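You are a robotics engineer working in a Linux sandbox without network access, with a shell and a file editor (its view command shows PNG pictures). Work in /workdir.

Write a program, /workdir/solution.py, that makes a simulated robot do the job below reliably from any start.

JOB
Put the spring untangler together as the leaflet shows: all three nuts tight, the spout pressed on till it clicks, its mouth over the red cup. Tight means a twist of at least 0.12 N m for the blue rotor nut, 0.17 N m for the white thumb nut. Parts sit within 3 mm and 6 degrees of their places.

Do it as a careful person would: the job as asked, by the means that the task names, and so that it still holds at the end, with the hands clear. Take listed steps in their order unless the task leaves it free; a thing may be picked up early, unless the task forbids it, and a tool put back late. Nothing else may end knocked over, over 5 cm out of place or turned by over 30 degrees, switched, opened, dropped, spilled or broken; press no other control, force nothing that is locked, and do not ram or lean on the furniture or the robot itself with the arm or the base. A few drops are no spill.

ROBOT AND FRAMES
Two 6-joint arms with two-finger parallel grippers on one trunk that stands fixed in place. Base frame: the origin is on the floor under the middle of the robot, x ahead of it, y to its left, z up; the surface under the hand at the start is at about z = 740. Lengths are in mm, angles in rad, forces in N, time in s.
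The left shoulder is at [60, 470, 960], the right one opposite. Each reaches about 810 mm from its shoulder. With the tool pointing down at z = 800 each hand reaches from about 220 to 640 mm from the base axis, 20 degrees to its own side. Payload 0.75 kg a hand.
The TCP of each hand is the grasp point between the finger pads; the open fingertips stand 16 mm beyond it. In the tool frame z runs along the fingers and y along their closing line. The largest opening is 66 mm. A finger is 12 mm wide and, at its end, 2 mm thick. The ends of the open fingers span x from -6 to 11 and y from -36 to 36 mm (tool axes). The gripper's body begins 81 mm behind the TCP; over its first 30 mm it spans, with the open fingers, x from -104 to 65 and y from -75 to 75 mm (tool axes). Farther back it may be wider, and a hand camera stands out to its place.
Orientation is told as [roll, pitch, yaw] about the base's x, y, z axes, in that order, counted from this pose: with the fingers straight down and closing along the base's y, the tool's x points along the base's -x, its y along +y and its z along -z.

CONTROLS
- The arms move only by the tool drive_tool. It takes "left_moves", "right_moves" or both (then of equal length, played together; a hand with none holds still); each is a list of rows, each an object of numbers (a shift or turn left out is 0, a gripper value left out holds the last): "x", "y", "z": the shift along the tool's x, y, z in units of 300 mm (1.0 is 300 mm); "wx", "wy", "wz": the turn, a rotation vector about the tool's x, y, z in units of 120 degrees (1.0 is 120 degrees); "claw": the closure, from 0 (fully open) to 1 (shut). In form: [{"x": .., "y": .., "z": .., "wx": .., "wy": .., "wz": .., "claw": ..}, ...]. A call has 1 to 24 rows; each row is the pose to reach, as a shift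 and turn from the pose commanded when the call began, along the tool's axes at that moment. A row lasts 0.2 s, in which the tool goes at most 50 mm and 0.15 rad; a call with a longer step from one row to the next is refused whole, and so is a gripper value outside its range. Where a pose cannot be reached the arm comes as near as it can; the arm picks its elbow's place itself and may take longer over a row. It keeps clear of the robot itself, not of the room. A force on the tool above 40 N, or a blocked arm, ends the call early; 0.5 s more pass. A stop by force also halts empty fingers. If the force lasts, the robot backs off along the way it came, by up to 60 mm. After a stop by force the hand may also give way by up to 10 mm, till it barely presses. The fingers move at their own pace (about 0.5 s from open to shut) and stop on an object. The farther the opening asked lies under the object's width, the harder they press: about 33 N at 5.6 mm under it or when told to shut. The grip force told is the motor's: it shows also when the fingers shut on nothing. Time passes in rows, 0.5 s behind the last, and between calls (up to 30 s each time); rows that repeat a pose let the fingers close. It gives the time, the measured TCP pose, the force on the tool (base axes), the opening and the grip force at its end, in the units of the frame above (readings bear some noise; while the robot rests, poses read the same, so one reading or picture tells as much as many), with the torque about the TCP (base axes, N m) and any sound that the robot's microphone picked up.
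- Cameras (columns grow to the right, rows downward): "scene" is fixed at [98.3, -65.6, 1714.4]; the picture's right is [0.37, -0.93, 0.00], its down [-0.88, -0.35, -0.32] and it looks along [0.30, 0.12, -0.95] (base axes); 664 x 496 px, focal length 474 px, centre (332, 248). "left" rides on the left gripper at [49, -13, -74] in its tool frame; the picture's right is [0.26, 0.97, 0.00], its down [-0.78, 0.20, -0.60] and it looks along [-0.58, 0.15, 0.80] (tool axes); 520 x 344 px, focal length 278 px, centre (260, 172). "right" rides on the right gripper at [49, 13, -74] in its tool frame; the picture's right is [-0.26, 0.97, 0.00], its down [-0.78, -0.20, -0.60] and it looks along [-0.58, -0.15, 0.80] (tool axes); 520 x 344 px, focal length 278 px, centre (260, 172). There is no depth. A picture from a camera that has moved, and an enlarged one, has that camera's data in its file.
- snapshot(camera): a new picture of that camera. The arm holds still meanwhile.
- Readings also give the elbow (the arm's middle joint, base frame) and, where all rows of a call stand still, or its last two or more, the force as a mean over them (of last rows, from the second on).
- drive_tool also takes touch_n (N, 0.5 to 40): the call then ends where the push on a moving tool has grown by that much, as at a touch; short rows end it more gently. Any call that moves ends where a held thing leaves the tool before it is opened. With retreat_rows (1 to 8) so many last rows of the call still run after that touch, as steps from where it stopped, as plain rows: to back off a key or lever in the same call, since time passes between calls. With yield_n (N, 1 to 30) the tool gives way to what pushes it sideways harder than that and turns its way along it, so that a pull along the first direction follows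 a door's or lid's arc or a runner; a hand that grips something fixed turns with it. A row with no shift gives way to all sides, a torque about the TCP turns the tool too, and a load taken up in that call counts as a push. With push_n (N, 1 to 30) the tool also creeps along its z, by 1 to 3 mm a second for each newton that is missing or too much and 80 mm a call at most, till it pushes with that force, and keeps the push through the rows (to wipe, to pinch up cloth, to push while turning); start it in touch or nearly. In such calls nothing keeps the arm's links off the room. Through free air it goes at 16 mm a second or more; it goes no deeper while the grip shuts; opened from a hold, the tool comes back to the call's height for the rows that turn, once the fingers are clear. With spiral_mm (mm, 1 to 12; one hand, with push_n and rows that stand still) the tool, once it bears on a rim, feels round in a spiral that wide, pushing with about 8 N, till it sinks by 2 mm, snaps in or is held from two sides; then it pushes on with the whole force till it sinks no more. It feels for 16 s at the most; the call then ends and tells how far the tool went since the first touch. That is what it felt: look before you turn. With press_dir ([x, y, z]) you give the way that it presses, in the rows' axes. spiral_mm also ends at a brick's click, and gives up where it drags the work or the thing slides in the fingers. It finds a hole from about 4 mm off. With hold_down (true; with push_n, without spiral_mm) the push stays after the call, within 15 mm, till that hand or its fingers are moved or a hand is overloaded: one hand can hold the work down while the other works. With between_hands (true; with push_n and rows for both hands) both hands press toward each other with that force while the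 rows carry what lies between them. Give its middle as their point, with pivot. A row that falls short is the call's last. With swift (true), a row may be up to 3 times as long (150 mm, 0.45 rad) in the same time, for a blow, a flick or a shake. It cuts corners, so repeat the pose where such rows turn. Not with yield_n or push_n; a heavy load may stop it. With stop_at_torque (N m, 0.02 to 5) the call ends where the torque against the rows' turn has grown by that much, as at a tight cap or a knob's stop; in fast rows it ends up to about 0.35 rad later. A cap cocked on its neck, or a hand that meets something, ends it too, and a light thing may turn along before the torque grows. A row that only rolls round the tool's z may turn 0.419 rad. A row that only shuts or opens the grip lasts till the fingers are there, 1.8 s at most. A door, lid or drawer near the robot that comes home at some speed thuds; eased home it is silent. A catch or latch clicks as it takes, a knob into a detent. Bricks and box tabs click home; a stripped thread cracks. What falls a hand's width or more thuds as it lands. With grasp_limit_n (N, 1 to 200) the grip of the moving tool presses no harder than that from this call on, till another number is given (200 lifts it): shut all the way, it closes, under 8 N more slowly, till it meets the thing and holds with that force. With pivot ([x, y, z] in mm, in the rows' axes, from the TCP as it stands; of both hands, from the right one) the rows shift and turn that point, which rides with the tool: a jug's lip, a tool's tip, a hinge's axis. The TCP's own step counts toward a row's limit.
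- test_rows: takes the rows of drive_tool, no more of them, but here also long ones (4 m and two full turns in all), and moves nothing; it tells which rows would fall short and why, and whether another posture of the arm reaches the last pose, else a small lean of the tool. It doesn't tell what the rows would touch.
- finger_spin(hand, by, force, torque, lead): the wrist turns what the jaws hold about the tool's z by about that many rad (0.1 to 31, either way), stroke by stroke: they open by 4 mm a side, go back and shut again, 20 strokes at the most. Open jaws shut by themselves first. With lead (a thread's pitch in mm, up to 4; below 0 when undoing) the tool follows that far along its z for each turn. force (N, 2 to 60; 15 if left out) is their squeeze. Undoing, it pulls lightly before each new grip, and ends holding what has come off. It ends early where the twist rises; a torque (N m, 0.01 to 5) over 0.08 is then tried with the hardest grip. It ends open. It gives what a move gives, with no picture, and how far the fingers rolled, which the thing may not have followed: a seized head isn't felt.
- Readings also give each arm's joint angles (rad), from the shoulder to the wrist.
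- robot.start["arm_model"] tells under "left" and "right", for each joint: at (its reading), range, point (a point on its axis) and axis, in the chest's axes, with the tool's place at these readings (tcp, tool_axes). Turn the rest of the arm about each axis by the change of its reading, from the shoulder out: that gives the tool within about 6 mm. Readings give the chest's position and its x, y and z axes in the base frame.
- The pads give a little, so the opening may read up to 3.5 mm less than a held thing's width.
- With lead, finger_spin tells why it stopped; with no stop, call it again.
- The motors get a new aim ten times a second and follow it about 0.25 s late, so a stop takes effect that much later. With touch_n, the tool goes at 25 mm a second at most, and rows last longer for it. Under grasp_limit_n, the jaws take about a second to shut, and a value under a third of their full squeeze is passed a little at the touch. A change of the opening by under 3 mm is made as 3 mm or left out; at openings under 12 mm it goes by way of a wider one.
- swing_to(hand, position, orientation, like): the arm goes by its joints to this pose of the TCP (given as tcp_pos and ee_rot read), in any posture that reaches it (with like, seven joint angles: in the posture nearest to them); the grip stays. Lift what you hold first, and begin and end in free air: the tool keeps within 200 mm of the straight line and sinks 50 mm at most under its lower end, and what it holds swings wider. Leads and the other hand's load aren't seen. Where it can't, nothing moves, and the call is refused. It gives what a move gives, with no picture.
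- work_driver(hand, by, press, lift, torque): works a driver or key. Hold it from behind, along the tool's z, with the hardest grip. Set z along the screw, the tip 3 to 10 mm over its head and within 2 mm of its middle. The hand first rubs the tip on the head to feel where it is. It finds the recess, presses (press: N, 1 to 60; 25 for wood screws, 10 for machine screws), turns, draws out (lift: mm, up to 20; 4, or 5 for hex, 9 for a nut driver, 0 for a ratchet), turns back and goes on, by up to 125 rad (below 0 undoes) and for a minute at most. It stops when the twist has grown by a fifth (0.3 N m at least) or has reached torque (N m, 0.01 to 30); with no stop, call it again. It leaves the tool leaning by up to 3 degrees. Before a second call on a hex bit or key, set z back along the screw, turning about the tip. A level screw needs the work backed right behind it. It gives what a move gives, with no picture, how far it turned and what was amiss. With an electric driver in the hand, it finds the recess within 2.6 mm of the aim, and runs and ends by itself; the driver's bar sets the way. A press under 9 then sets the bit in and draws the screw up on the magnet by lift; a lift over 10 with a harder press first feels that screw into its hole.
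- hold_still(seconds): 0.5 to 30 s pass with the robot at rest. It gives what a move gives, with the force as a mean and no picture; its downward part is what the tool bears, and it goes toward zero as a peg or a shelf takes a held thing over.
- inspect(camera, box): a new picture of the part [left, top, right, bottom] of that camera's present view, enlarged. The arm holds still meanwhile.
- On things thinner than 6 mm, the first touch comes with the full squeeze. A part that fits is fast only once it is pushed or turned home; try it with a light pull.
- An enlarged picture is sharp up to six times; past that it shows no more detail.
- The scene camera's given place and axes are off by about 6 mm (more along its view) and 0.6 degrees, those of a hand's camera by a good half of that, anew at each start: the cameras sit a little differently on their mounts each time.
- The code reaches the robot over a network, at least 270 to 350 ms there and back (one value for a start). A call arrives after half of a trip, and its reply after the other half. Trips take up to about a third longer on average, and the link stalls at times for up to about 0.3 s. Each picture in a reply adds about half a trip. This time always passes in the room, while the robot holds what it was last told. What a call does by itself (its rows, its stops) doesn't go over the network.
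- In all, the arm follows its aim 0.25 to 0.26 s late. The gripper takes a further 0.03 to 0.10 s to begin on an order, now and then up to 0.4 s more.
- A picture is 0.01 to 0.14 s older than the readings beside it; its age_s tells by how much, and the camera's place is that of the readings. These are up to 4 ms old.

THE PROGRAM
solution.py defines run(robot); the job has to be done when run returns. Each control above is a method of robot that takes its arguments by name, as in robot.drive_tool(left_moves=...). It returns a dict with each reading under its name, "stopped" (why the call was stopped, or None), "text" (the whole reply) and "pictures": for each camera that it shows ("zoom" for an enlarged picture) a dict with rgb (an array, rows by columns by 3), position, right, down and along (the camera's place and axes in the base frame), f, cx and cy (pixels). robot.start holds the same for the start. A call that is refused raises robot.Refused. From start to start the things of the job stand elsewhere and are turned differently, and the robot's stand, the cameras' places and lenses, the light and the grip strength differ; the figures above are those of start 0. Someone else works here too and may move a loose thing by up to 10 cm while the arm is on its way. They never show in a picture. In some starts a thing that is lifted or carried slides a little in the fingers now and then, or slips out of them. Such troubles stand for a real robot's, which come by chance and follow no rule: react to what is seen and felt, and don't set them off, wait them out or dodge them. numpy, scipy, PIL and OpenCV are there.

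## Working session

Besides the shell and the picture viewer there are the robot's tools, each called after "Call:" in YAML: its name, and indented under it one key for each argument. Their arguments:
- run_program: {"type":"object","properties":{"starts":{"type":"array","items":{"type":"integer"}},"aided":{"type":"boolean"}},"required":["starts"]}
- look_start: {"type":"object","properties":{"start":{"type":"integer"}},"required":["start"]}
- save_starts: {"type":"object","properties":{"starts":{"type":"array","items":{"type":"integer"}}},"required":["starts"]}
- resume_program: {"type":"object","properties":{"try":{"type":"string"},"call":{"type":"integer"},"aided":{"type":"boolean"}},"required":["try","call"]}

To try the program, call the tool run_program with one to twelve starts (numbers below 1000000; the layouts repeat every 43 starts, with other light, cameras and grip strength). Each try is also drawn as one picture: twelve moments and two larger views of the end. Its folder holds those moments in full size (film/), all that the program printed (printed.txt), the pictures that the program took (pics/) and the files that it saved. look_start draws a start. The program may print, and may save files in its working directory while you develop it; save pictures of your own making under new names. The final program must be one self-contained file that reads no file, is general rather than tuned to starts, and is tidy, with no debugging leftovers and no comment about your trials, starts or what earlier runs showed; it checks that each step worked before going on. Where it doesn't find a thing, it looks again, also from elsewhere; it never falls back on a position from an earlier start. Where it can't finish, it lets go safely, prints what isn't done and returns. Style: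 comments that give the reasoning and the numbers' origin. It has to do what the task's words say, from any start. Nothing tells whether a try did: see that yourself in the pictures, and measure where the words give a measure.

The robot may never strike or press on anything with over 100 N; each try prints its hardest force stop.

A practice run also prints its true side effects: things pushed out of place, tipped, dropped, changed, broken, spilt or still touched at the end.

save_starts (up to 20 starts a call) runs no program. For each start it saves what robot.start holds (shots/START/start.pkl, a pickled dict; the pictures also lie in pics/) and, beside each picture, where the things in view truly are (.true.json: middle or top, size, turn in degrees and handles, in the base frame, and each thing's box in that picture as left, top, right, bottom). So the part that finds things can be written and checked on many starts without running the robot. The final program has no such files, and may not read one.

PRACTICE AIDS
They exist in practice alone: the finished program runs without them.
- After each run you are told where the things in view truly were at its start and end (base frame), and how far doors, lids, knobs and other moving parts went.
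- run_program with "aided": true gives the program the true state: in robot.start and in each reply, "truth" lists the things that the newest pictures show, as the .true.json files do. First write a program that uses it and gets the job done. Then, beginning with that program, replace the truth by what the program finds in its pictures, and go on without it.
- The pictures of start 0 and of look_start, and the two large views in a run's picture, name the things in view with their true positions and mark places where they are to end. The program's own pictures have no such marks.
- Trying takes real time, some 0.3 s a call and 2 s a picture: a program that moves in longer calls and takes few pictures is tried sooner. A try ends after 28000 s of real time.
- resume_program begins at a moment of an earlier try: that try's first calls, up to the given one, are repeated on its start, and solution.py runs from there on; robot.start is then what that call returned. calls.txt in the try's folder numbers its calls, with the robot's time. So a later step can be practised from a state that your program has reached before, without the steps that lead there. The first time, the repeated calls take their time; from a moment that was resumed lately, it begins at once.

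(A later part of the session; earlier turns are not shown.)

Call:
run_program:
  starts: [173,175,178,180,183,186,189,192,195,198,200,202]

```text
start 173: the program ran to its end; ended at 1745 s after 979 calls; force stops 0; side effects: none; picture: runs/044_start173/film.png
truly, at the start (base frame, mm): untangler base middle [509.0, 28.0, 823.0], turned -103.0 degrees; orange rotor middle [313.0, 43.0, 748.0], turned 139.0 degrees; clear drum middle [512.0, 197.0, 775.0], turned -76.0 degrees; black drum lid middle [321.0, 164.0, 751.0], turned 96.0 degrees; red catch cup middle [393.0, -166.0, 764.0], turned -169.0 degrees; yellow funnel middle [576.0, -138.0, 766.0], turned 179.0 degrees; blue rotor nut middle [394.0, 42.0, 747.0], turned -60.0 degrees; white thumb nut middle [231.0, -199.0, 747.0], turned 34.0 degrees; white thumb nut middle [332.0, -125.0, 747.0], turned -126.0 degrees; grey outlet spout middle [293.0, -50.0, 749.0], turned 37.0 degrees; peg board middle [509.0, -160.0, 759.0], turned -76.0 degrees; brass thumb nut middle [413.0, -283.0, 747.0], turned -90.0 degrees; ram bar middle [350.0, -340.0, 747.0], turned -90.0 degrees; brass thumb nut middle [413.0, -343.0, 747.0], turned -90.0 degrees; steel lever middle [280.0, -343.0, 754.0], turned 180.0 degrees; return spring middle [530.0, -285.0, 762.0], turned -90.0 degrees
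truly, at the end (base frame, mm): untangler base middle [422.0, 120.0, 823.0], turned -70.0 degrees; orange rotor middle [410.0, 152.0, 829.0], turned -175.0 degrees; clear drum middle [410.0, 152.0, 847.0], turned -81.0 degrees; black drum lid middle [410.0, 151.0, 893.0], turned -70.0 degrees; red catch cup middle [442.0, 66.0, 836.0], turned -43.0 degrees; yellow funnel middle [404.0, 168.0, 913.0], turned 170.0 degrees; blue rotor nut middle [410.0, 152.0, 844.0], turned -147.0 degrees; white thumb nut middle [361.0, 133.0, 897.0], turned 115.0 degrees; white thumb nut middle [459.0, 170.0, 897.0], turned 47.0 degrees; grey outlet spout middle [429.0, 99.0, 907.0], turned -70.0 degrees; steel lever middle [280.0, -343.0, 754.0], turned 180.0 degrees; black ball knob middle [280.0, -490.0, 753.0], turned -90.0 degrees; ram bar middle [350.0, -340.0, 747.0], turned -90.0 degrees; brass die middle [350.0, -490.0, 751.0], turned -90.0 degrees; brass thumb nut middle [413.0, -343.0, 747.0], turned -90.0 degrees; brass thumb nut middle [413.0, -283.0, 747.0], turned -90.0 degrees
calibrate the cameras on the base
calibrated on 1 + 16 + 15 views, which miss by 0.8 to 3.8 standard deviations
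find the parts
draw the base into reach
  moving the blue nut with the left hand
  moving the drum with the left hand
  moving the lid with the left hand
  drawing the base by [-105.   93.] mm with the left hand
put the rotor on
screw the blue nut tight
put the drum on
put the lid on
run the first white nut down
  moving the white nut with the right hand
screw the second white nut tight
  moving the white nut with the right hand
screw the first white nut tight
put the cup in its dish
press the spout on
  passing the spout to the left hand
put the funnel in its socket
look the work over
All steps are done.

start 175: the program ran to its end; ended at 1858 s after 1042 calls; force stops 0; side effects: none; picture: runs/044_start175/film.png
truly, at the start (base frame, mm): untangler base middle [548.0, -30.0, 823.0], turned -77.0 degrees; orange rotor middle [383.0, 46.0, 748.0], turned -52.0 degrees; clear drum middle [591.0, 152.0, 775.0], turned -38.0 degrees; black drum lid middle [408.0, 200.0, 751.0], turned -145.0 degrees; red catch cup middle [382.0, -255.0, 764.0], turned 0.0 degrees; yellow funnel middle [357.0, -46.0, 766.0], turned -4.0 degrees; blue rotor nut middle [427.0, -74.0, 747.0], turned -57.0 degrees; white thumb nut middle [354.0, -182.0, 747.0], turned 20.0 degrees; white thumb nut middle [402.0, -175.0, 747.0], turned 119.0 degrees; grey outlet spout middle [351.0, 54.0, 758.0], turned 167.0 degrees; peg board middle [535.0, -201.0, 759.0], turned -90.0 degrees; brass thumb nut middle [463.0, -333.0, 747.0], turned -90.0 degrees; ram bar middle [400.0, -390.0, 747.0], turned -90.0 degrees; steel lever middle [330.0, -393.0, 754.0], turned -180.0 degrees; red spacer middle [523.0, -335.0, 750.0], turned -90.0 degrees; brass thumb nut middle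 [463.0, -393.0, 747.0], turned -90.0 degrees
truly, at the end (base frame, mm): untangler base middle [436.0, 105.0, 823.0], turned -41.0 degrees; orange rotor middle [410.0, 126.0, 829.0], turned 124.0 degrees; clear drum middle [409.0, 127.0, 847.0], turned -64.0 degrees; black drum lid middle [411.0, 127.0, 893.0], turned -41.0 degrees; red catch cup middle [480.0, 68.0, 836.0], turned 154.0 degrees; yellow funnel middle [397.0, 138.0, 913.0], turned 15.0 degrees; blue rotor nut middle [410.0, 127.0, 844.0], turned -6.0 degrees; white thumb nut middle [444.0, 166.0, 897.0], turned -128.0 degrees; white thumb nut middle [376.0, 87.0, 897.0], turned 13.0 degrees; grey outlet spout middle [454.0, 91.0, 907.0], turned -39.0 degrees; steel lever middle [330.0, -393.0, 754.0], turned -180.0 degrees; black ball knob middle [330.0, -540.0, 753.0], turned -90.0 degrees; ram bar middle [400.0, -390.0, 747.0], turned -90.0 degrees; brass die middle [400.0, -540.0, 751.0], turned -90.0 degrees; brass thumb nut middle [463.0, -393.0, 747.0], turned -90.0 degrees; brass thumb nut middle [463.0, -333.0, 747.0], turned -90.0 degrees
calibrate the cameras on the base
calibrated on 1 + 16 + 16 views, which miss by 0.7 to 3.0 standard deviations
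find the parts
draw the base into reach
  moving the spout with the left hand
  moving the rotor with the left hand
  the rotor isn't where it was
  moving the rotor with the left hand
  moving the lid with the left hand
  drawing the base by [-129.  125.] mm with the left hand
put the rotor on
screw the blue nut tight
  moving the blue nut with the right hand
put the drum on
put the lid on
run the first white nut down
  moving the white nut with the right hand
screw the second white nut tight
  moving the white nut with the right hand
  moving the white nut with the left hand
screw the first white nut tight
put the cup in its dish
press the spout on
  passing the spout to the left hand
put the funnel in its socket
look the work over
All steps are done.

start 178: the program ran to its end; ended at 1700 s after 952 calls; force stops 0; side effects: none; picture: runs/044_start178/film.png
truly, at the start (base frame, mm): untangler base middle [521.0, 75.0, 823.0], turned 59.0 degrees; orange rotor middle [344.0, 157.0, 748.0], turned -86.0 degrees; clear drum middle [568.0, 254.0, 775.0], turned -173.0 degrees; black drum lid middle [399.0, 289.0, 751.0], turned -97.0 degrees; red catch cup middle [374.0, -76.0, 764.0], turned -176.0 degrees; yellow funnel middle [587.0, -126.0, 778.0], turned 87.0 degrees; blue rotor nut middle [276.0, 206.0, 747.0], turned -175.0 degrees; white thumb nut middle [432.0, -140.0, 747.0], turned 62.0 degrees; white thumb nut middle [527.0, -183.0, 747.0], turned -86.0 degrees; grey outlet spout middle [316.0, 58.0, 749.0], turned 22.0 degrees; brass thumb nut middle [463.0, -233.0, 747.0], turned -90.0 degrees; peg board middle [535.0, -101.0, 759.0], turned -90.0 degrees; ram bar middle [400.0, -290.0, 747.0], turned -90.0 degrees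; steel lever middle [330.0, -293.0, 754.0], turned 180.0 degrees; red spacer middle [523.0, -235.0, 750.0], turned -90.0 degrees; brass thumb nut middle [463.0, -293.0, 747.0], turned -90.0 degrees
truly, at the end (base frame, mm): untangler base middle [383.0, 116.0, 823.0], turned 75.0 degrees; clear drum middle [374.0, 83.0, 847.0], turned -159.0 degrees; black drum lid middle [374.0, 83.0, 893.0], turned 75.0 degrees; red catch cup middle [398.0, 172.0, 836.0], turned 164.0 degrees; yellow funnel middle [369.0, 66.0, 913.0], turned 117.0 degrees; white thumb nut middle [324.0, 96.0, 897.0], turned -16.0 degrees; white thumb nut middle [425.0, 70.0, 897.0], turned 5.0 degrees; grey outlet spout middle [388.0, 137.0, 907.0], turned 75.0 degrees; black ball knob middle [330.0, -440.0, 753.0], turned -90.0 degrees; steel lever middle [330.0, -293.0, 754.0], turned 180.0 degrees; brass die middle [400.0, -440.0, 751.0], turned -90.0 degrees; ram bar middle [400.0, -290.0, 747.0], turned -90.0 degrees; brass thumb nut middle [463.0, -293.0, 747.0], turned -90.0 degrees; blue bridge middle [382.0, -610.0, 765.0], turned -90.0 degrees; brass thumb nut middle [463.0, -233.0, 747.0], turned -90.0 degrees
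calibrate the cameras on the base
calibrated on 1 + 16 + 16 views, which miss by 1.3 to 3.9 standard deviations
find the parts
draw the base into reach
  moving the rotor with the left hand
  moving the spout with the left hand
  drawing the base by [-156.   55.] mm with the left hand
put the rotor on
screw the blue nut tight
put the drum on
put the lid on
run the first white nut down
  moving the white nut with the right hand
screw the second white nut tight
  moving the white nut with the right hand
screw the first white nut tight
put the cup in its dish
press the spout on
  passing the spout to the left hand
put the funnel in its socket
look the work over
All steps are done.

start 180: the program ran to its end; ended at 1748 s after 1018 calls; force stops 0; side effects: none; picture: runs/044_start180/film.png
truly, at the start (base frame, mm): untangler base middle [468.0, 114.0, 823.0], turned 87.0 degrees; orange rotor middle [239.0, 152.0, 748.0], turned 90.0 degrees; clear drum middle [518.0, 300.0, 775.0], turned -96.0 degrees; black drum lid middle [362.0, 296.0, 751.0], turned 169.0 degrees; red catch cup middle [295.0, -141.0, 764.0], turned -56.0 degrees; yellow funnel middle [511.0, -147.0, 778.0], turned 130.0 degrees; blue rotor nut middle [275.0, -11.0, 747.0], turned 7.0 degrees; white thumb nut middle [363.0, -101.0, 747.0], turned 64.0 degrees; white thumb nut middle [349.0, 183.0, 747.0], turned 176.0 degrees; grey outlet spout middle [334.0, 97.0, 749.0], turned 91.0 degrees; peg board middle [524.0, -104.0, 759.0], turned -90.0 degrees; brass thumb nut middle [413.0, -233.0, 747.0], turned -90.0 degrees; red spacer middle [473.0, -235.0, 750.0], turned -90.0 degrees; ram bar middle [350.0, -290.0, 747.0], turned -90.0 degrees; return spring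 middle [530.0, -235.0, 762.0], turned -90.0 degrees; brass thumb nut middle [413.0, -293.0, 747.0], turned -90.0 degrees
truly, at the end (base frame, mm): untangler base middle [406.0, 152.0, 823.0], turned 103.0 degrees; orange rotor middle [414.0, 118.0, 829.0], turned 164.0 degrees; clear drum middle [414.0, 119.0, 847.0], turned 169.0 degrees; black drum lid middle [414.0, 118.0, 893.0], turned 103.0 degrees; red catch cup middle [392.0, 207.0, 836.0], turned -24.0 degrees; yellow funnel middle [417.0, 101.0, 913.0], turned -142.0 degrees; blue rotor nut middle [414.0, 118.0, 844.0], turned -159.0 degrees; white thumb nut middle [464.0, 130.0, 897.0], turned 137.0 degrees; white thumb nut middle [363.0, 106.0, 897.0], turned -139.0 degrees; grey outlet spout middle [401.0, 173.0, 907.0], turned 103.0 degrees; black ball knob middle [280.0, -440.0, 753.0], turned -90.0 degrees; steel lever middle [280.0, -293.0, 754.0], turned -180.0 degrees; brass die middle [350.0, -440.0, 751.0], turned -90.0 degrees; ram bar middle [350.0, -290.0, 747.0], turned -90.0 degrees; brass thumb nut middle [413.0, -293.0, 747.0], turned -90.0 degrees; blue bridge middle [333.0, -610.0, 765.0], turned -90.0 degrees
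calibrate the cameras on the base
calibrated on 1 + 16 + 15 views, which miss by 0.9 to 9.2 standard deviations
find the parts
draw the base into reach
  moving the lid with the left hand
  moving the white nut with the left hand
  moving the spout with the left hand
  moving the rotor with the left hand
  drawing the base by [-82.  57.] mm with the left hand
put the rotor on
screw the blue nut tight
put the drum on
put the lid on
run the first white nut down
screw the second white nut tight
  moving the white nut with the right hand
screw the first white nut tight
put the cup in its dish
  the cup isn't where it was
press the spout on
  passing the spout to the left hand
put the funnel in its socket
look the work over
All steps are done.

start 183: the program ran to its end; ended at 1855 s after 1021 calls; force stops 0; side effects: none; picture: runs/044_start183/film.png
truly, at the start (base frame, mm): untangler base middle [480.0, -1.0, 823.0], turned 89.0 degrees; orange rotor middle [354.0, -66.0, 748.0], turned -76.0 degrees; clear drum middle [499.0, 172.0, 775.0], turned -143.0 degrees; black drum lid middle [284.0, 118.0, 751.0], turned 11.0 degrees; red catch cup middle [262.0, -205.0, 764.0], turned -34.0 degrees; yellow funnel middle [620.0, -189.0, 758.0], turned 140.0 degrees; blue rotor nut middle [363.0, -154.0, 747.0], turned -127.0 degrees; white thumb nut middle [379.0, 58.0, 747.0], turned 134.0 degrees; white thumb nut middle [348.0, -204.0, 747.0], turned 160.0 degrees; grey outlet spout middle [334.0, -48.0, 758.0], turned -17.0 degrees; brass thumb nut middle [413.0, -383.0, 747.0], turned -90.0 degrees; red spacer middle [473.0, -385.0, 750.0], turned -90.0 degrees; peg board middle [528.0, -194.0, 759.0], turned -73.0 degrees; return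 spring middle [530.0, -385.0, 762.0], turned -90.0 degrees; brass thumb nut middle [413.0, -443.0, 747.0], turned -90.0 degrees; red spacer middle [473.0, -440.0, 750.0], turned -90.0 degrees
truly, at the end (base frame, mm): untangler base middle [371.0, -58.0, 823.0], turned 82.0 degrees; orange rotor middle [367.0, -92.0, 829.0], turned -174.0 degrees; clear drum middle [366.0, -91.0, 847.0], turned 130.0 degrees; black drum lid middle [367.0, -92.0, 893.0], turned 82.0 degrees; red catch cup middle [381.0, 0.0, 836.0], turned -102.0 degrees; yellow funnel middle [364.0, -110.0, 913.0], turned -173.0 degrees; white thumb nut middle [418.0, -100.0, 897.0], turned -171.0 degrees; white thumb nut middle [315.0, -84.0, 897.0], turned 97.0 degrees; grey outlet spout middle [375.0, -37.0, 907.0], turned 81.0 degrees; steel lever middle [280.0, -443.0, 754.0], turned -180.0 degrees; ram bar middle [350.0, -440.0, 747.0], turned -90.0 degrees; brass thumb nut middle [413.0, -383.0, 747.0], turned -90.0 degrees; brass thumb nut middle [413.0, -443.0, 747.0], turned -90.0 degrees; black ball knob middle [280.0, -590.0, 753.0], turned -90.0 degrees; brass die middle [350.0, -590.0, 751.0], turned -90.0 degrees; red spacer middle [473.0, -385.0, 750.0], turned -90.0 degrees
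calibrate the cameras on the base
calibrated on 1 + 16 + 16 views, which miss by 1.1 to 3.8 standard deviations
find the parts
draw the base into reach
  moving the spout with the right hand
  moving the rotor with the right hand
  moving the blue nut with the right hand
  moving the white nut with the left hand
  moving the spout with the left hand
  drawing the base by [-103.  -62.] mm with the right hand
put the rotor on
screw the blue nut tight
put the drum on
put the lid on
run the first white nut down
  moving the white nut with the right hand
screw the second white nut tight
screw the first white nut tight
put the cup in its dish
press the spout on
  passing the spout to the right hand
put the funnel in its socket
  moving the funnel with the right hand
look the work over
All steps are done.

start 186: the program ran to its end; ended at 1908 s after 1041 calls; force stops 0; side effects: none; picture: runs/044_start186/film.png
truly, at the start (base frame, mm): untangler base middle [523.0, 12.0, 823.0], turned -3.0 degrees; orange rotor middle [342.0, -2.0, 748.0], turned -71.0 degrees; clear drum middle [545.0, 153.0, 775.0], turned -149.0 degrees; black drum lid middle [407.0, 171.0, 751.0], turned -90.0 degrees; red catch cup middle [409.0, -255.0, 764.0], turned 86.0 degrees; yellow funnel middle [356.0, -145.0, 766.0], turned 32.0 degrees; blue rotor nut middle [305.0, 88.0, 747.0], turned -39.0 degrees; white thumb nut middle [273.0, -230.0, 747.0], turned 120.0 degrees; white thumb nut middle [362.0, 77.0, 747.0], turned 87.0 degrees; grey outlet spout middle [543.0, -199.0, 753.0], turned 50.0 degrees; peg board middle [487.0, -146.0, 759.0], turned -107.0 degrees; brass thumb nut middle [463.0, -333.0, 747.0], turned -90.0 degrees; ram bar middle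 [400.0, -390.0, 747.0], turned -90.0 degrees; steel lever middle [330.0, -393.0, 754.0], turned -180.0 degrees; red spacer middle [523.0, -335.0, 750.0], turned -90.0 degrees; brass thumb nut middle [463.0, -393.0, 747.0], turned -90.0 degrees
truly, at the end (base frame, mm): untangler base middle [449.0, 140.0, 823.0], turned -16.0 degrees; clear drum middle [416.0, 149.0, 847.0], turned 167.0 degrees; black drum lid middle [417.0, 149.0, 893.0], turned -16.0 degrees; red catch cup middle [506.0, 124.0, 836.0], turned 10.0 degrees; yellow funnel middle [399.0, 153.0, 913.0], turned 47.0 degrees; white thumb nut middle [402.0, 99.0, 897.0], turned 45.0 degrees; white thumb nut middle [431.0, 199.0, 897.0], turned 75.0 degrees; grey outlet spout middle [471.0, 134.0, 907.0], turned -15.0 degrees; steel lever middle [330.0, -393.0, 754.0], turned -180.0 degrees; black ball knob middle [330.0, -540.0, 753.0], turned -90.0 degrees; ram bar middle [400.0, -390.0, 747.0], turned -90.0 degrees; brass die middle [400.0, -540.0, 751.0], turned -90.0 degrees; brass thumb nut middle [463.0, -393.0, 747.0], turned -90.0 degrees; brass thumb nut middle [463.0, -333.0, 747.0], turned -90.0 degrees; red spacer middle [523.0, -390.0, 750.0], turned -90.0 degrees
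calibrate the cameras on the base
calibrated on 1 + 16 + 15 views, which miss by 1.0 to 2.4 standard deviations
find the parts
draw the base into reach
  moving the drum with the left hand
  moving the lid with the left hand
  moving the white nut with the left hand
  drawing the base by [-77. 117.] mm with the left hand
  moving the lid with the left hand
  drawing the base by [-36.  48.] mm with the left hand
put the rotor on
screw the blue nut tight
put the drum on
put the lid on
run the first white nut down
screw the second white nut tight
  moving the white nut with the right hand
screw the first white nut tight
put the cup in its dish
  moving the cup with the right hand
press the spout on
  moving the spout with the right hand
  passing the spout to the left hand
put the funnel in its socket
look the work over
All steps are done.

start 189: the program ran to its end; ended at 1702 s after 937 calls; force stops 0; side effects: none; picture: runs/044_start189/film.png
truly, at the start (base frame, mm): untangler base middle [483.0, 49.0, 823.0], turned 81.0 degrees; orange rotor middle [309.0, 105.0, 748.0], turned 123.0 degrees; clear drum middle [529.0, 255.0, 775.0], turned -22.0 degrees; black drum lid middle [359.0, 237.0, 751.0], turned -98.0 degrees; red catch cup middle [367.0, -75.0, 764.0], turned 90.0 degrees; yellow funnel middle [270.0, -165.0, 766.0], turned 135.0 degrees; blue rotor nut middle [351.0, -170.0, 747.0], turned 177.0 degrees; white thumb nut middle [353.0, -2.0, 747.0], turned -60.0 degrees; white thumb nut middle [238.0, 100.0, 747.0], turned 75.0 degrees; grey outlet spout middle [559.0, -198.0, 755.0], turned -117.0 degrees; peg board middle [493.0, -169.0, 759.0], turned -77.0 degrees; brass thumb nut middle [413.0, -283.0, 747.0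], turned -90.0 degrees; red spacer middle [473.0, -285.0, 750.0], turned -90.0 degrees; ram bar middle [350.0, -340.0, 747.0], turned -90.0 degrees; brass thumb nut middle [413.0, -343.0, 747.0], turned -90.0 degrees; steel lever middle [280.0, -343.0, 754.0], turned 180.0 degrees
truly, at the end (base frame, mm): untangler base middle [389.0, 158.0, 823.0], turned 107.0 degrees; clear drum middle [399.0, 126.0, 847.0], turned -82.0 degrees; black drum lid middle [400.0, 125.0, 893.0], turned 107.0 degrees; red catch cup middle [372.0, 213.0, 836.0], turned 123.0 degrees; yellow funnel middle [405.0, 108.0, 913.0], turned -177.0 degrees; white thumb nut middle [449.0, 141.0, 897.0], turned -166.0 degrees; white thumb nut middle [350.0, 110.0, 897.0], turned -96.0 degrees; grey outlet spout middle [384.0, 179.0, 907.0], turned 106.0 degrees; steel lever middle [280.0, -343.0, 754.0], turned 180.0 degrees; black ball knob middle [280.0, -490.0, 753.0], turned -90.0 degrees; ram bar middle [350.0, -340.0, 747.0], turned -90.0 degrees; brass die middle [350.0, -490.0, 751.0], turned -90.0 degrees; brass thumb nut middle [413.0, -343.0, 747.0], turned -90.0 degrees; brass thumb nut middle [413.0, -283.0, 747.0], turned -90.0 degrees; red spacer middle [473.0, -340.0, 750.0], turned -90.0 degrees; red spacer middle [473.0, -285.0, 750.0], turned -90.0 degrees
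calibrate the cameras on the base
calibrated on 1 + 16 + 15 views, which miss by 1.2 to 3.2 standard deviations
find the parts
draw the base into reach
  moving the rotor with the left hand
  moving the lid with the left hand
  drawing the base by [-87. 122.] mm with the left hand
  drawing the base by [-61.  57.] mm with the left hand
put the rotor on
screw the blue nut tight
  moving the blue nut with the right hand
put the drum on
put the lid on
run the first white nut down
screw the second white nut tight
screw the first white nut tight
put the cup in its dish
press the spout on
  passing the spout to the left hand
put the funnel in its socket
look the work over
All steps are done.

start 192: the program ran to its end; ended at 1658 s after 974 calls; force stops 0; side effects: none; picture: runs/044_start192/film.png
truly, at the start (base frame, mm): untangler base middle [505.0, 127.0, 823.0], turned -90.0 degrees; orange rotor middle [342.0, 164.0, 748.0], turned 46.0 degrees; clear drum middle [530.0, 311.0, 775.0], turned -122.0 degrees; black drum lid middle [403.0, 324.0, 751.0], turned 167.0 degrees; red catch cup middle [301.0, -113.0, 764.0], turned -140.0 degrees; yellow funnel middle [612.0, -49.0, 766.0], turned -92.0 degrees; blue rotor nut middle [629.0, 174.0, 747.0], turned 148.0 degrees; white thumb nut middle [309.0, 16.0, 747.0], turned 100.0 degrees; white thumb nut middle [428.0, 0.0, 747.0], turned 24.0 degrees; grey outlet spout middle [310.0, 10.0, 749.0], turned 74.0 degrees; brass thumb nut middle [463.0, -183.0, 747.0], turned -90.0 degrees; peg board middle [535.0, -82.0, 759.0], turned -93.0 degrees; ram bar middle [400.0, -240.0, 747.0], turned -90.0 degrees; steel lever middle [330.0, -243.0, 754.0], turned 180.0 degrees; red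 spacer middle [523.0, -185.0, 750.0], turned -90.0 degrees; return spring middle [580.0, -185.0, 762.0], turned -90.0 degrees
truly, at the end (base frame, mm): untangler base middle [449.0, 149.0, 823.0], turned -80.0 degrees; clear drum middle [443.0, 182.0, 847.0], turned 155.0 degrees; black drum lid middle [443.0, 181.0, 893.0], turned -80.0 degrees; red catch cup middle [458.0, 92.0, 836.0], turned -131.0 degrees; yellow funnel middle [440.0, 199.0, 913.0], turned 5.0 degrees; white thumb nut middle [494.0, 191.0, 897.0], turned -76.0 degrees; white thumb nut middle [392.0, 173.0, 897.0], turned -147.0 degrees; grey outlet spout middle [453.0, 126.0, 907.0], turned -81.0 degrees; black ball knob middle [330.0, -390.0, 753.0], turned -90.0 degrees; brass die middle [400.0, -390.0, 751.0], turned -90.0 degrees; steel lever middle [330.0, -243.0, 754.0], turned 180.0 degrees; blue bridge middle [382.0, -560.0, 765.0], turned -90.0 degrees; ram bar middle [400.0, -240.0, 747.0], turned -90.0 degrees; brass thumb nut middle [463.0, -243.0, 747.0], turned -90.0 degrees
calibrate the cameras on the base
calibrated on 1 + 16 + 16 views, which miss by 0.8 to 2.7 standard deviations
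find the parts
draw the base into reach
  drawing the base by [-54.  26.] mm with the left hand
put the rotor on
  moving the rotor with the left hand
screw the blue nut tight
  moving the blue nut with the left hand
put the drum on
put the lid on
run the first white nut down
  moving the white nut with the left hand
screw the second white nut tight
  moving the white nut with the right hand
screw the first white nut tight
put the cup in its dish
press the spout on
  passing the spout to the left hand
put the funnel in its socket
  moving the funnel with the right hand
look the work over
All steps are done.

start 195: the program ran to its end; ended at 1646 s after 919 calls; force stops 0; side effects: none; picture: runs/044_start195/film.png
truly, at the start (base frame, mm): untangler base middle [530.0, 93.0, 823.0], turned -86.0 degrees; orange rotor middle [374.0, 157.0, 748.0], turned 26.0 degrees; clear drum middle [547.0, 282.0, 775.0], turned -58.0 degrees; black drum lid middle [375.0, 284.0, 751.0], turned -107.0 degrees; red catch cup middle [309.0, -65.0, 764.0], turned -105.0 degrees; yellow funnel middle [606.0, -163.0, 766.0], turned 10.0 degrees; blue rotor nut middle [404.0, -96.0, 747.0], turned -16.0 degrees; white thumb nut middle [291.0, -147.0, 747.0], turned 79.0 degrees; white thumb nut middle [366.0, 70.0, 747.0], turned -164.0 degrees; grey outlet spout middle [397.0, -84.0, 749.0], turned -68.0 degrees; steel lever middle [330.0, -293.0, 754.0], turned 180.0 degrees; brass thumb nut middle [463.0, -233.0, 747.0], turned -90.0 degrees; peg board middle [516.0, -111.0, 759.0], turned -78.0 degrees; ram bar middle [400.0, -290.0, 747.0], turned -90.0 degrees; brass thumb nut middle [463.0, -293.0, 747.0], turned -90.0 degrees; red spacer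 middle [523.0, -235.0, 750.0], turned -90.0 degrees
truly, at the end (base frame, mm): untangler base middle [434.0, 139.0, 823.0], turned -73.0 degrees; orange rotor middle [424.0, 171.0, 829.0], turned 2.0 degrees; clear drum middle [423.0, 172.0, 847.0], turned -101.0 degrees; black drum lid middle [424.0, 171.0, 893.0], turned -73.0 degrees; red catch cup middle [450.0, 84.0, 836.0], turned -88.0 degrees; yellow funnel middle [418.0, 189.0, 913.0], turned 58.0 degrees; white thumb nut middle [374.0, 156.0, 897.0], turned 143.0 degrees; white thumb nut middle [473.0, 186.0, 897.0], turned 116.0 degrees; grey outlet spout middle [440.0, 118.0, 907.0], turned -74.0 degrees; black ball knob middle [330.0, -440.0, 753.0], turned -90.0 degrees; steel lever middle [330.0, -293.0, 754.0], turned 180.0 degrees; brass die middle [400.0, -440.0, 751.0], turned -90.0 degrees; ram bar middle [400.0, -290.0, 747.0], turned -90.0 degrees; blue bridge middle [382.0, -610.0, 765.0], turned -90.0 degrees; brass thumb nut middle [463.0, -293.0, 747.0], turned -90.0 degrees; brass thumb nut middle [463.0, -233.0, 747.0], turned -90.0 degrees
calibrate the cameras on the base
calibrated on 1 + 16 + 15 views, which miss by 0.9 to 3.8 standard deviations
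find the parts
draw the base into reach
  moving the rotor with the left hand
  drawing the base by [-99.  48.] mm with the left hand
put the rotor on
screw the blue nut tight
  moving the spout with the right hand
  moving the blue nut with the right hand
put the drum on
put the lid on
run the first white nut down
  moving the white nut with the left hand
screw the second white nut tight
  moving the white nut with the right hand
screw the first white nut tight
put the cup in its dish
press the spout on
  passing the spout to the left hand
put the funnel in its socket
  moving the funnel with the right hand
look the work over
All steps are done.

start 198: the program ran to its end; ended at 1542 s after 878 calls; force stops 0; side effects: none; picture: runs/044_start198/film.png
truly, at the start (base frame, mm): untangler base middle [532.0, 118.0, 823.0], turned 86.0 degrees; orange rotor middle [391.0, 218.0, 748.0], turned 154.0 degrees; clear drum middle [550.0, 365.0, 775.0], turned -94.0 degrees; black drum lid middle [353.0, 373.0, 751.0], turned 62.0 degrees; red catch cup middle [424.0, -20.0, 764.0], turned 176.0 degrees; yellow funnel middle [412.0, -143.0, 766.0], turned 7.0 degrees; blue rotor nut middle [416.0, 104.0, 747.0], turned -2.0 degrees; white thumb nut middle [560.0, 242.0, 747.0], turned 175.0 degrees; white thumb nut middle [311.0, 45.0, 747.0], turned 24.0 degrees; grey outlet spout middle [308.0, 137.0, 749.0], turned -81.0 degrees; ram bar middle [376.0, -237.0, 747.0], turned -84.0 degrees; steel lever middle [330.0, -243.0, 754.0], turned 180.0 degrees; peg board middle [535.0, -51.0, 759.0], turned -90.0 degrees; brass thumb nut middle [463.0, -243.0, 747.0], turned -90.0 degrees; red spacer middle [523.0, -185.0, 750.0], turned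 -90.0 degrees; red spacer middle [523.0, -240.0, 750.0], turned -90.0 degrees
truly, at the end (base frame, mm): untangler base middle [428.0, 193.0, 823.0], turned 106.0 degrees; clear drum middle [437.0, 161.0, 847.0], turned 180.0 degrees; black drum lid middle [438.0, 161.0, 893.0], turned 106.0 degrees; red catch cup middle [413.0, 248.0, 836.0], turned -168.0 degrees; yellow funnel middle [443.0, 144.0, 913.0], turned 39.0 degrees; white thumb nut middle [488.0, 175.0, 897.0], turned -89.0 degrees; white thumb nut middle [388.0, 146.0, 897.0], turned 91.0 degrees; grey outlet spout middle [422.0, 214.0, 907.0], turned 106.0 degrees; black ball knob middle [330.0, -390.0, 753.0], turned -90.0 degrees; brass die middle [400.0, -390.0, 751.0], turned -90.0 degrees; steel lever middle [330.0, -243.0, 754.0], turned 180.0 degrees; blue bridge middle [382.0, -560.0, 765.0], turned -90.0 degrees; ram bar middle [376.0, -237.0, 747.0], turned -84.0 degrees; brass thumb nut middle [463.0, -243.0, 747.0], turned -90.0 degrees
calibrate the cameras on the base
calibrated on 1 + 16 + 16 views, which miss by 1.2 to 10.6 standard deviations
find the parts
draw the base into reach
  moving the rotor with the left hand
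  moving the blue nut with the left hand
  drawing the base by [-105.   48.] mm with the left hand
  drawing the base by [-69.  62.] mm with the left hand
put the rotor on
screw the blue nut tight
put the drum on
put the lid on
run the first white nut down
screw the second white nut tight
screw the first white nut tight
put the cup in its dish
press the spout on
  passing the spout to the left hand
put the funnel in its socket
look the work over
All steps are done.

start 200: the program ran to its end; ended at 1776 s after 1032 calls; force stops 0; side effects: none; picture: runs/044_start200/film.png
truly, at the start (base frame, mm): untangler base middle [546.0, 74.0, 823.0], turned -79.0 degrees; orange rotor middle [341.0, 60.0, 748.0], turned 49.0 degrees; clear drum middle [589.0, 252.0, 775.0], turned -60.0 degrees; black drum lid middle [332.0, 237.0, 751.0], turned 74.0 degrees; red catch cup middle [382.0, -160.0, 764.0], turned 113.0 degrees; yellow funnel middle [583.0, -142.0, 778.0], turned -175.0 degrees; blue rotor nut middle [277.0, -131.0, 747.0], turned 139.0 degrees; white thumb nut middle [404.0, -84.0, 747.0], turned -158.0 degrees; white thumb nut middle [395.0, -33.0, 747.0], turned -86.0 degrees; grey outlet spout middle [316.0, -5.0, 749.0], turned -129.0 degrees; brass thumb nut middle [463.0, -283.0, 747.0], turned -90.0 degrees; peg board middle [532.0, -174.0, 759.0], turned -80.0 degrees; ram bar middle [400.0, -340.0, 747.0], turned -90.0 degrees; red spacer middle [523.0, -285.0, 750.0], turned -90.0 degrees; steel lever middle [330.0, -343.0, 754.0], turned -180.0 degrees; brass thumb nut middle [463.0, -343.0, 747.0], turned -90.0 degrees
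truly, at the end (base frame, mm): untangler base middle [435.0, 110.0, 823.0], turned -71.0 degrees; orange rotor middle [424.0, 142.0, 829.0], turned -87.0 degrees; clear drum middle [424.0, 142.0, 847.0], turned -121.0 degrees; black drum lid middle [424.0, 142.0, 893.0], turned -71.0 degrees; red catch cup middle [455.0, 55.0, 836.0], turned -124.0 degrees; yellow funnel middle [419.0, 159.0, 913.0], turned 173.0 degrees; white thumb nut middle [375.0, 125.0, 897.0], turned -111.0 degrees; white thumb nut middle [474.0, 158.0, 897.0], turned 149.0 degrees; grey outlet spout middle [441.0, 88.0, 907.0], turned -73.0 degrees; steel lever middle [330.0, -343.0, 754.0], turned -180.0 degrees; black ball knob middle [330.0, -490.0, 753.0], turned -90.0 degrees; ram bar middle [400.0, -340.0, 747.0], turned -90.0 degrees; brass die middle [400.0, -490.0, 751.0], turned -90.0 degrees; brass thumb nut middle [463.0, -343.0, 747.0], turned -90.0 degrees; brass thumb nut middle [463.0, -283.0, 747.0], turned -90.0 degrees; red spacer middle [523.0, -340.0, 750.0], turned -90.0 degrees
calibrate the cameras on the base
calibrated on 1 + 16 + 15 views, which miss by 0.8 to 3.8 standard deviations
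find the parts
draw the base into reach
  drawing the base by [-102.   42.] mm with the left hand
put the rotor on
  moving the rotor with the right hand
screw the blue nut tight
  moving the blue nut with the right hand
put the drum on
put the lid on
  the hand has lost its way to the lid
run the first white nut down
  moving the white nut with the right hand
screw the second white nut tight
  moving the white nut with the right hand
screw the first white nut tight
put the cup in its dish
press the spout on
  the spout has slipped out of the fingers
  passing the spout to the left hand
put the funnel in its socket
look the work over
All steps are done.

start 202: the program ran to its end; ended at 1624 s after 967 calls; force stops 0; side effects: none; picture: runs/044_start202/film.png
truly, at the start (base frame, mm): untangler base middle [523.0, 105.0, 823.0], turned -68.0 degrees; orange rotor middle [348.0, 118.0, 748.0], turned 60.0 degrees; clear drum middle [562.0, 293.0, 775.0], turned -135.0 degrees; black drum lid middle [407.0, 307.0, 751.0], turned -80.0 degrees; red catch cup middle [397.0, -144.0, 764.0], turned -141.0 degrees; yellow funnel middle [464.0, -167.0, 758.0], turned -95.0 degrees; blue rotor nut middle [482.0, -34.0, 747.0], turned 19.0 degrees; white thumb nut middle [338.0, -18.0, 747.0], turned -84.0 degrees; white thumb nut middle [275.0, -106.0, 747.0], turned 65.0 degrees; grey outlet spout middle [367.0, -45.0, 749.0], turned 8.0 degrees; brass thumb nut middle [463.0, -233.0, 747.0], turned -90.0 degrees; ram bar middle [400.0, -290.0, 747.0], turned -90.0 degrees; steel lever middle [330.0, -293.0, 754.0], turned 180.0 degrees; peg board middle [542.0, -136.0, 759.0], turned -72.0 degrees; brass thumb nut middle [463.0, -293.0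, 747.0], turned -90.0 degrees; red spacer middle [523.0, -235.0, 750.0], turned -90.0 degrees
truly, at the end (base frame, mm): untangler base middle [448.0, 142.0, 823.0], turned -71.0 degrees; orange rotor middle [437.0, 174.0, 829.0], turned 94.0 degrees; clear drum middle [437.0, 175.0, 847.0], turned -173.0 degrees; black drum lid middle [438.0, 175.0, 893.0], turned -71.0 degrees; red catch cup middle [468.0, 88.0, 836.0], turned -50.0 degrees; yellow funnel middle [432.0, 191.0, 913.0], turned -59.0 degrees; blue rotor nut middle [437.0, 175.0, 844.0], turned 172.0 degrees; white thumb nut middle [487.0, 191.0, 897.0], turned -32.0 degrees; white thumb nut middle [388.0, 158.0, 897.0], turned 128.0 degrees; grey outlet spout middle [456.0, 122.0, 907.0], turned -71.0 degrees; black ball knob middle [330.0, -440.0, 753.0], turned -90.0 degrees; steel lever middle [330.0, -293.0, 754.0], turned 180.0 degrees; brass die middle [400.0, -440.0, 751.0], turned -90.0 degrees; ram bar middle [400.0, -290.0, 747.0], turned -90.0 degrees; brass thumb nut middle [463.0, -293.0, 747.0], turned -90.0 degrees; blue bridge middle [382.0, -610.0, 765.0], turned -90.0 degrees
calibrate the cameras on the base
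calibrated on 1 + 16 + 16 views, which miss by 1.0 to 6.9 standard deviations
find the parts
draw the base into reach
  drawing the base by [-68.  42.] mm with the left hand
put the rotor on
  moving the rotor with the left hand
  the rotor has slipped out of the fingers
screw the blue nut tight
  moving the blue nut with the right hand
put the drum on
put the lid on
run the first white nut down
screw the second white nut tight
  moving the white nut with the right hand
  moving the white nut with the right hand
screw the first white nut tight
put the cup in its dish
press the spout on
  passing the spout to the left hand
put the funnel in its socket
  moving the funnel with the right hand
look the work over
All steps are done.
```

```bash
cd /workdir && cmp solution.py /tmp/clean_042.py && echo "solution.py unchanged" && ls runs | tail -13 && ls runs/044_start200 runs/044_start200/film | head -40
```

```text
solution.py unchanged
043_start160
044_start173
044_start175
044_start178
044_start180
044_start183
044_start186
044_start189
044_start192
044_start195
044_start198
044_start200
044_start202
runs/044_start200:
calls.txt
film
film.png
pics
printed.txt
solution.py

runs/044_start200/film:
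00_0s.png
01_58s.png
02_112s.png
03_179s.png
04_277s.png
05_431s.png
06_594s.png
07_778s.png
08_960s.png
09_1184s.png
10_1473s.png
11_1776s.png
```

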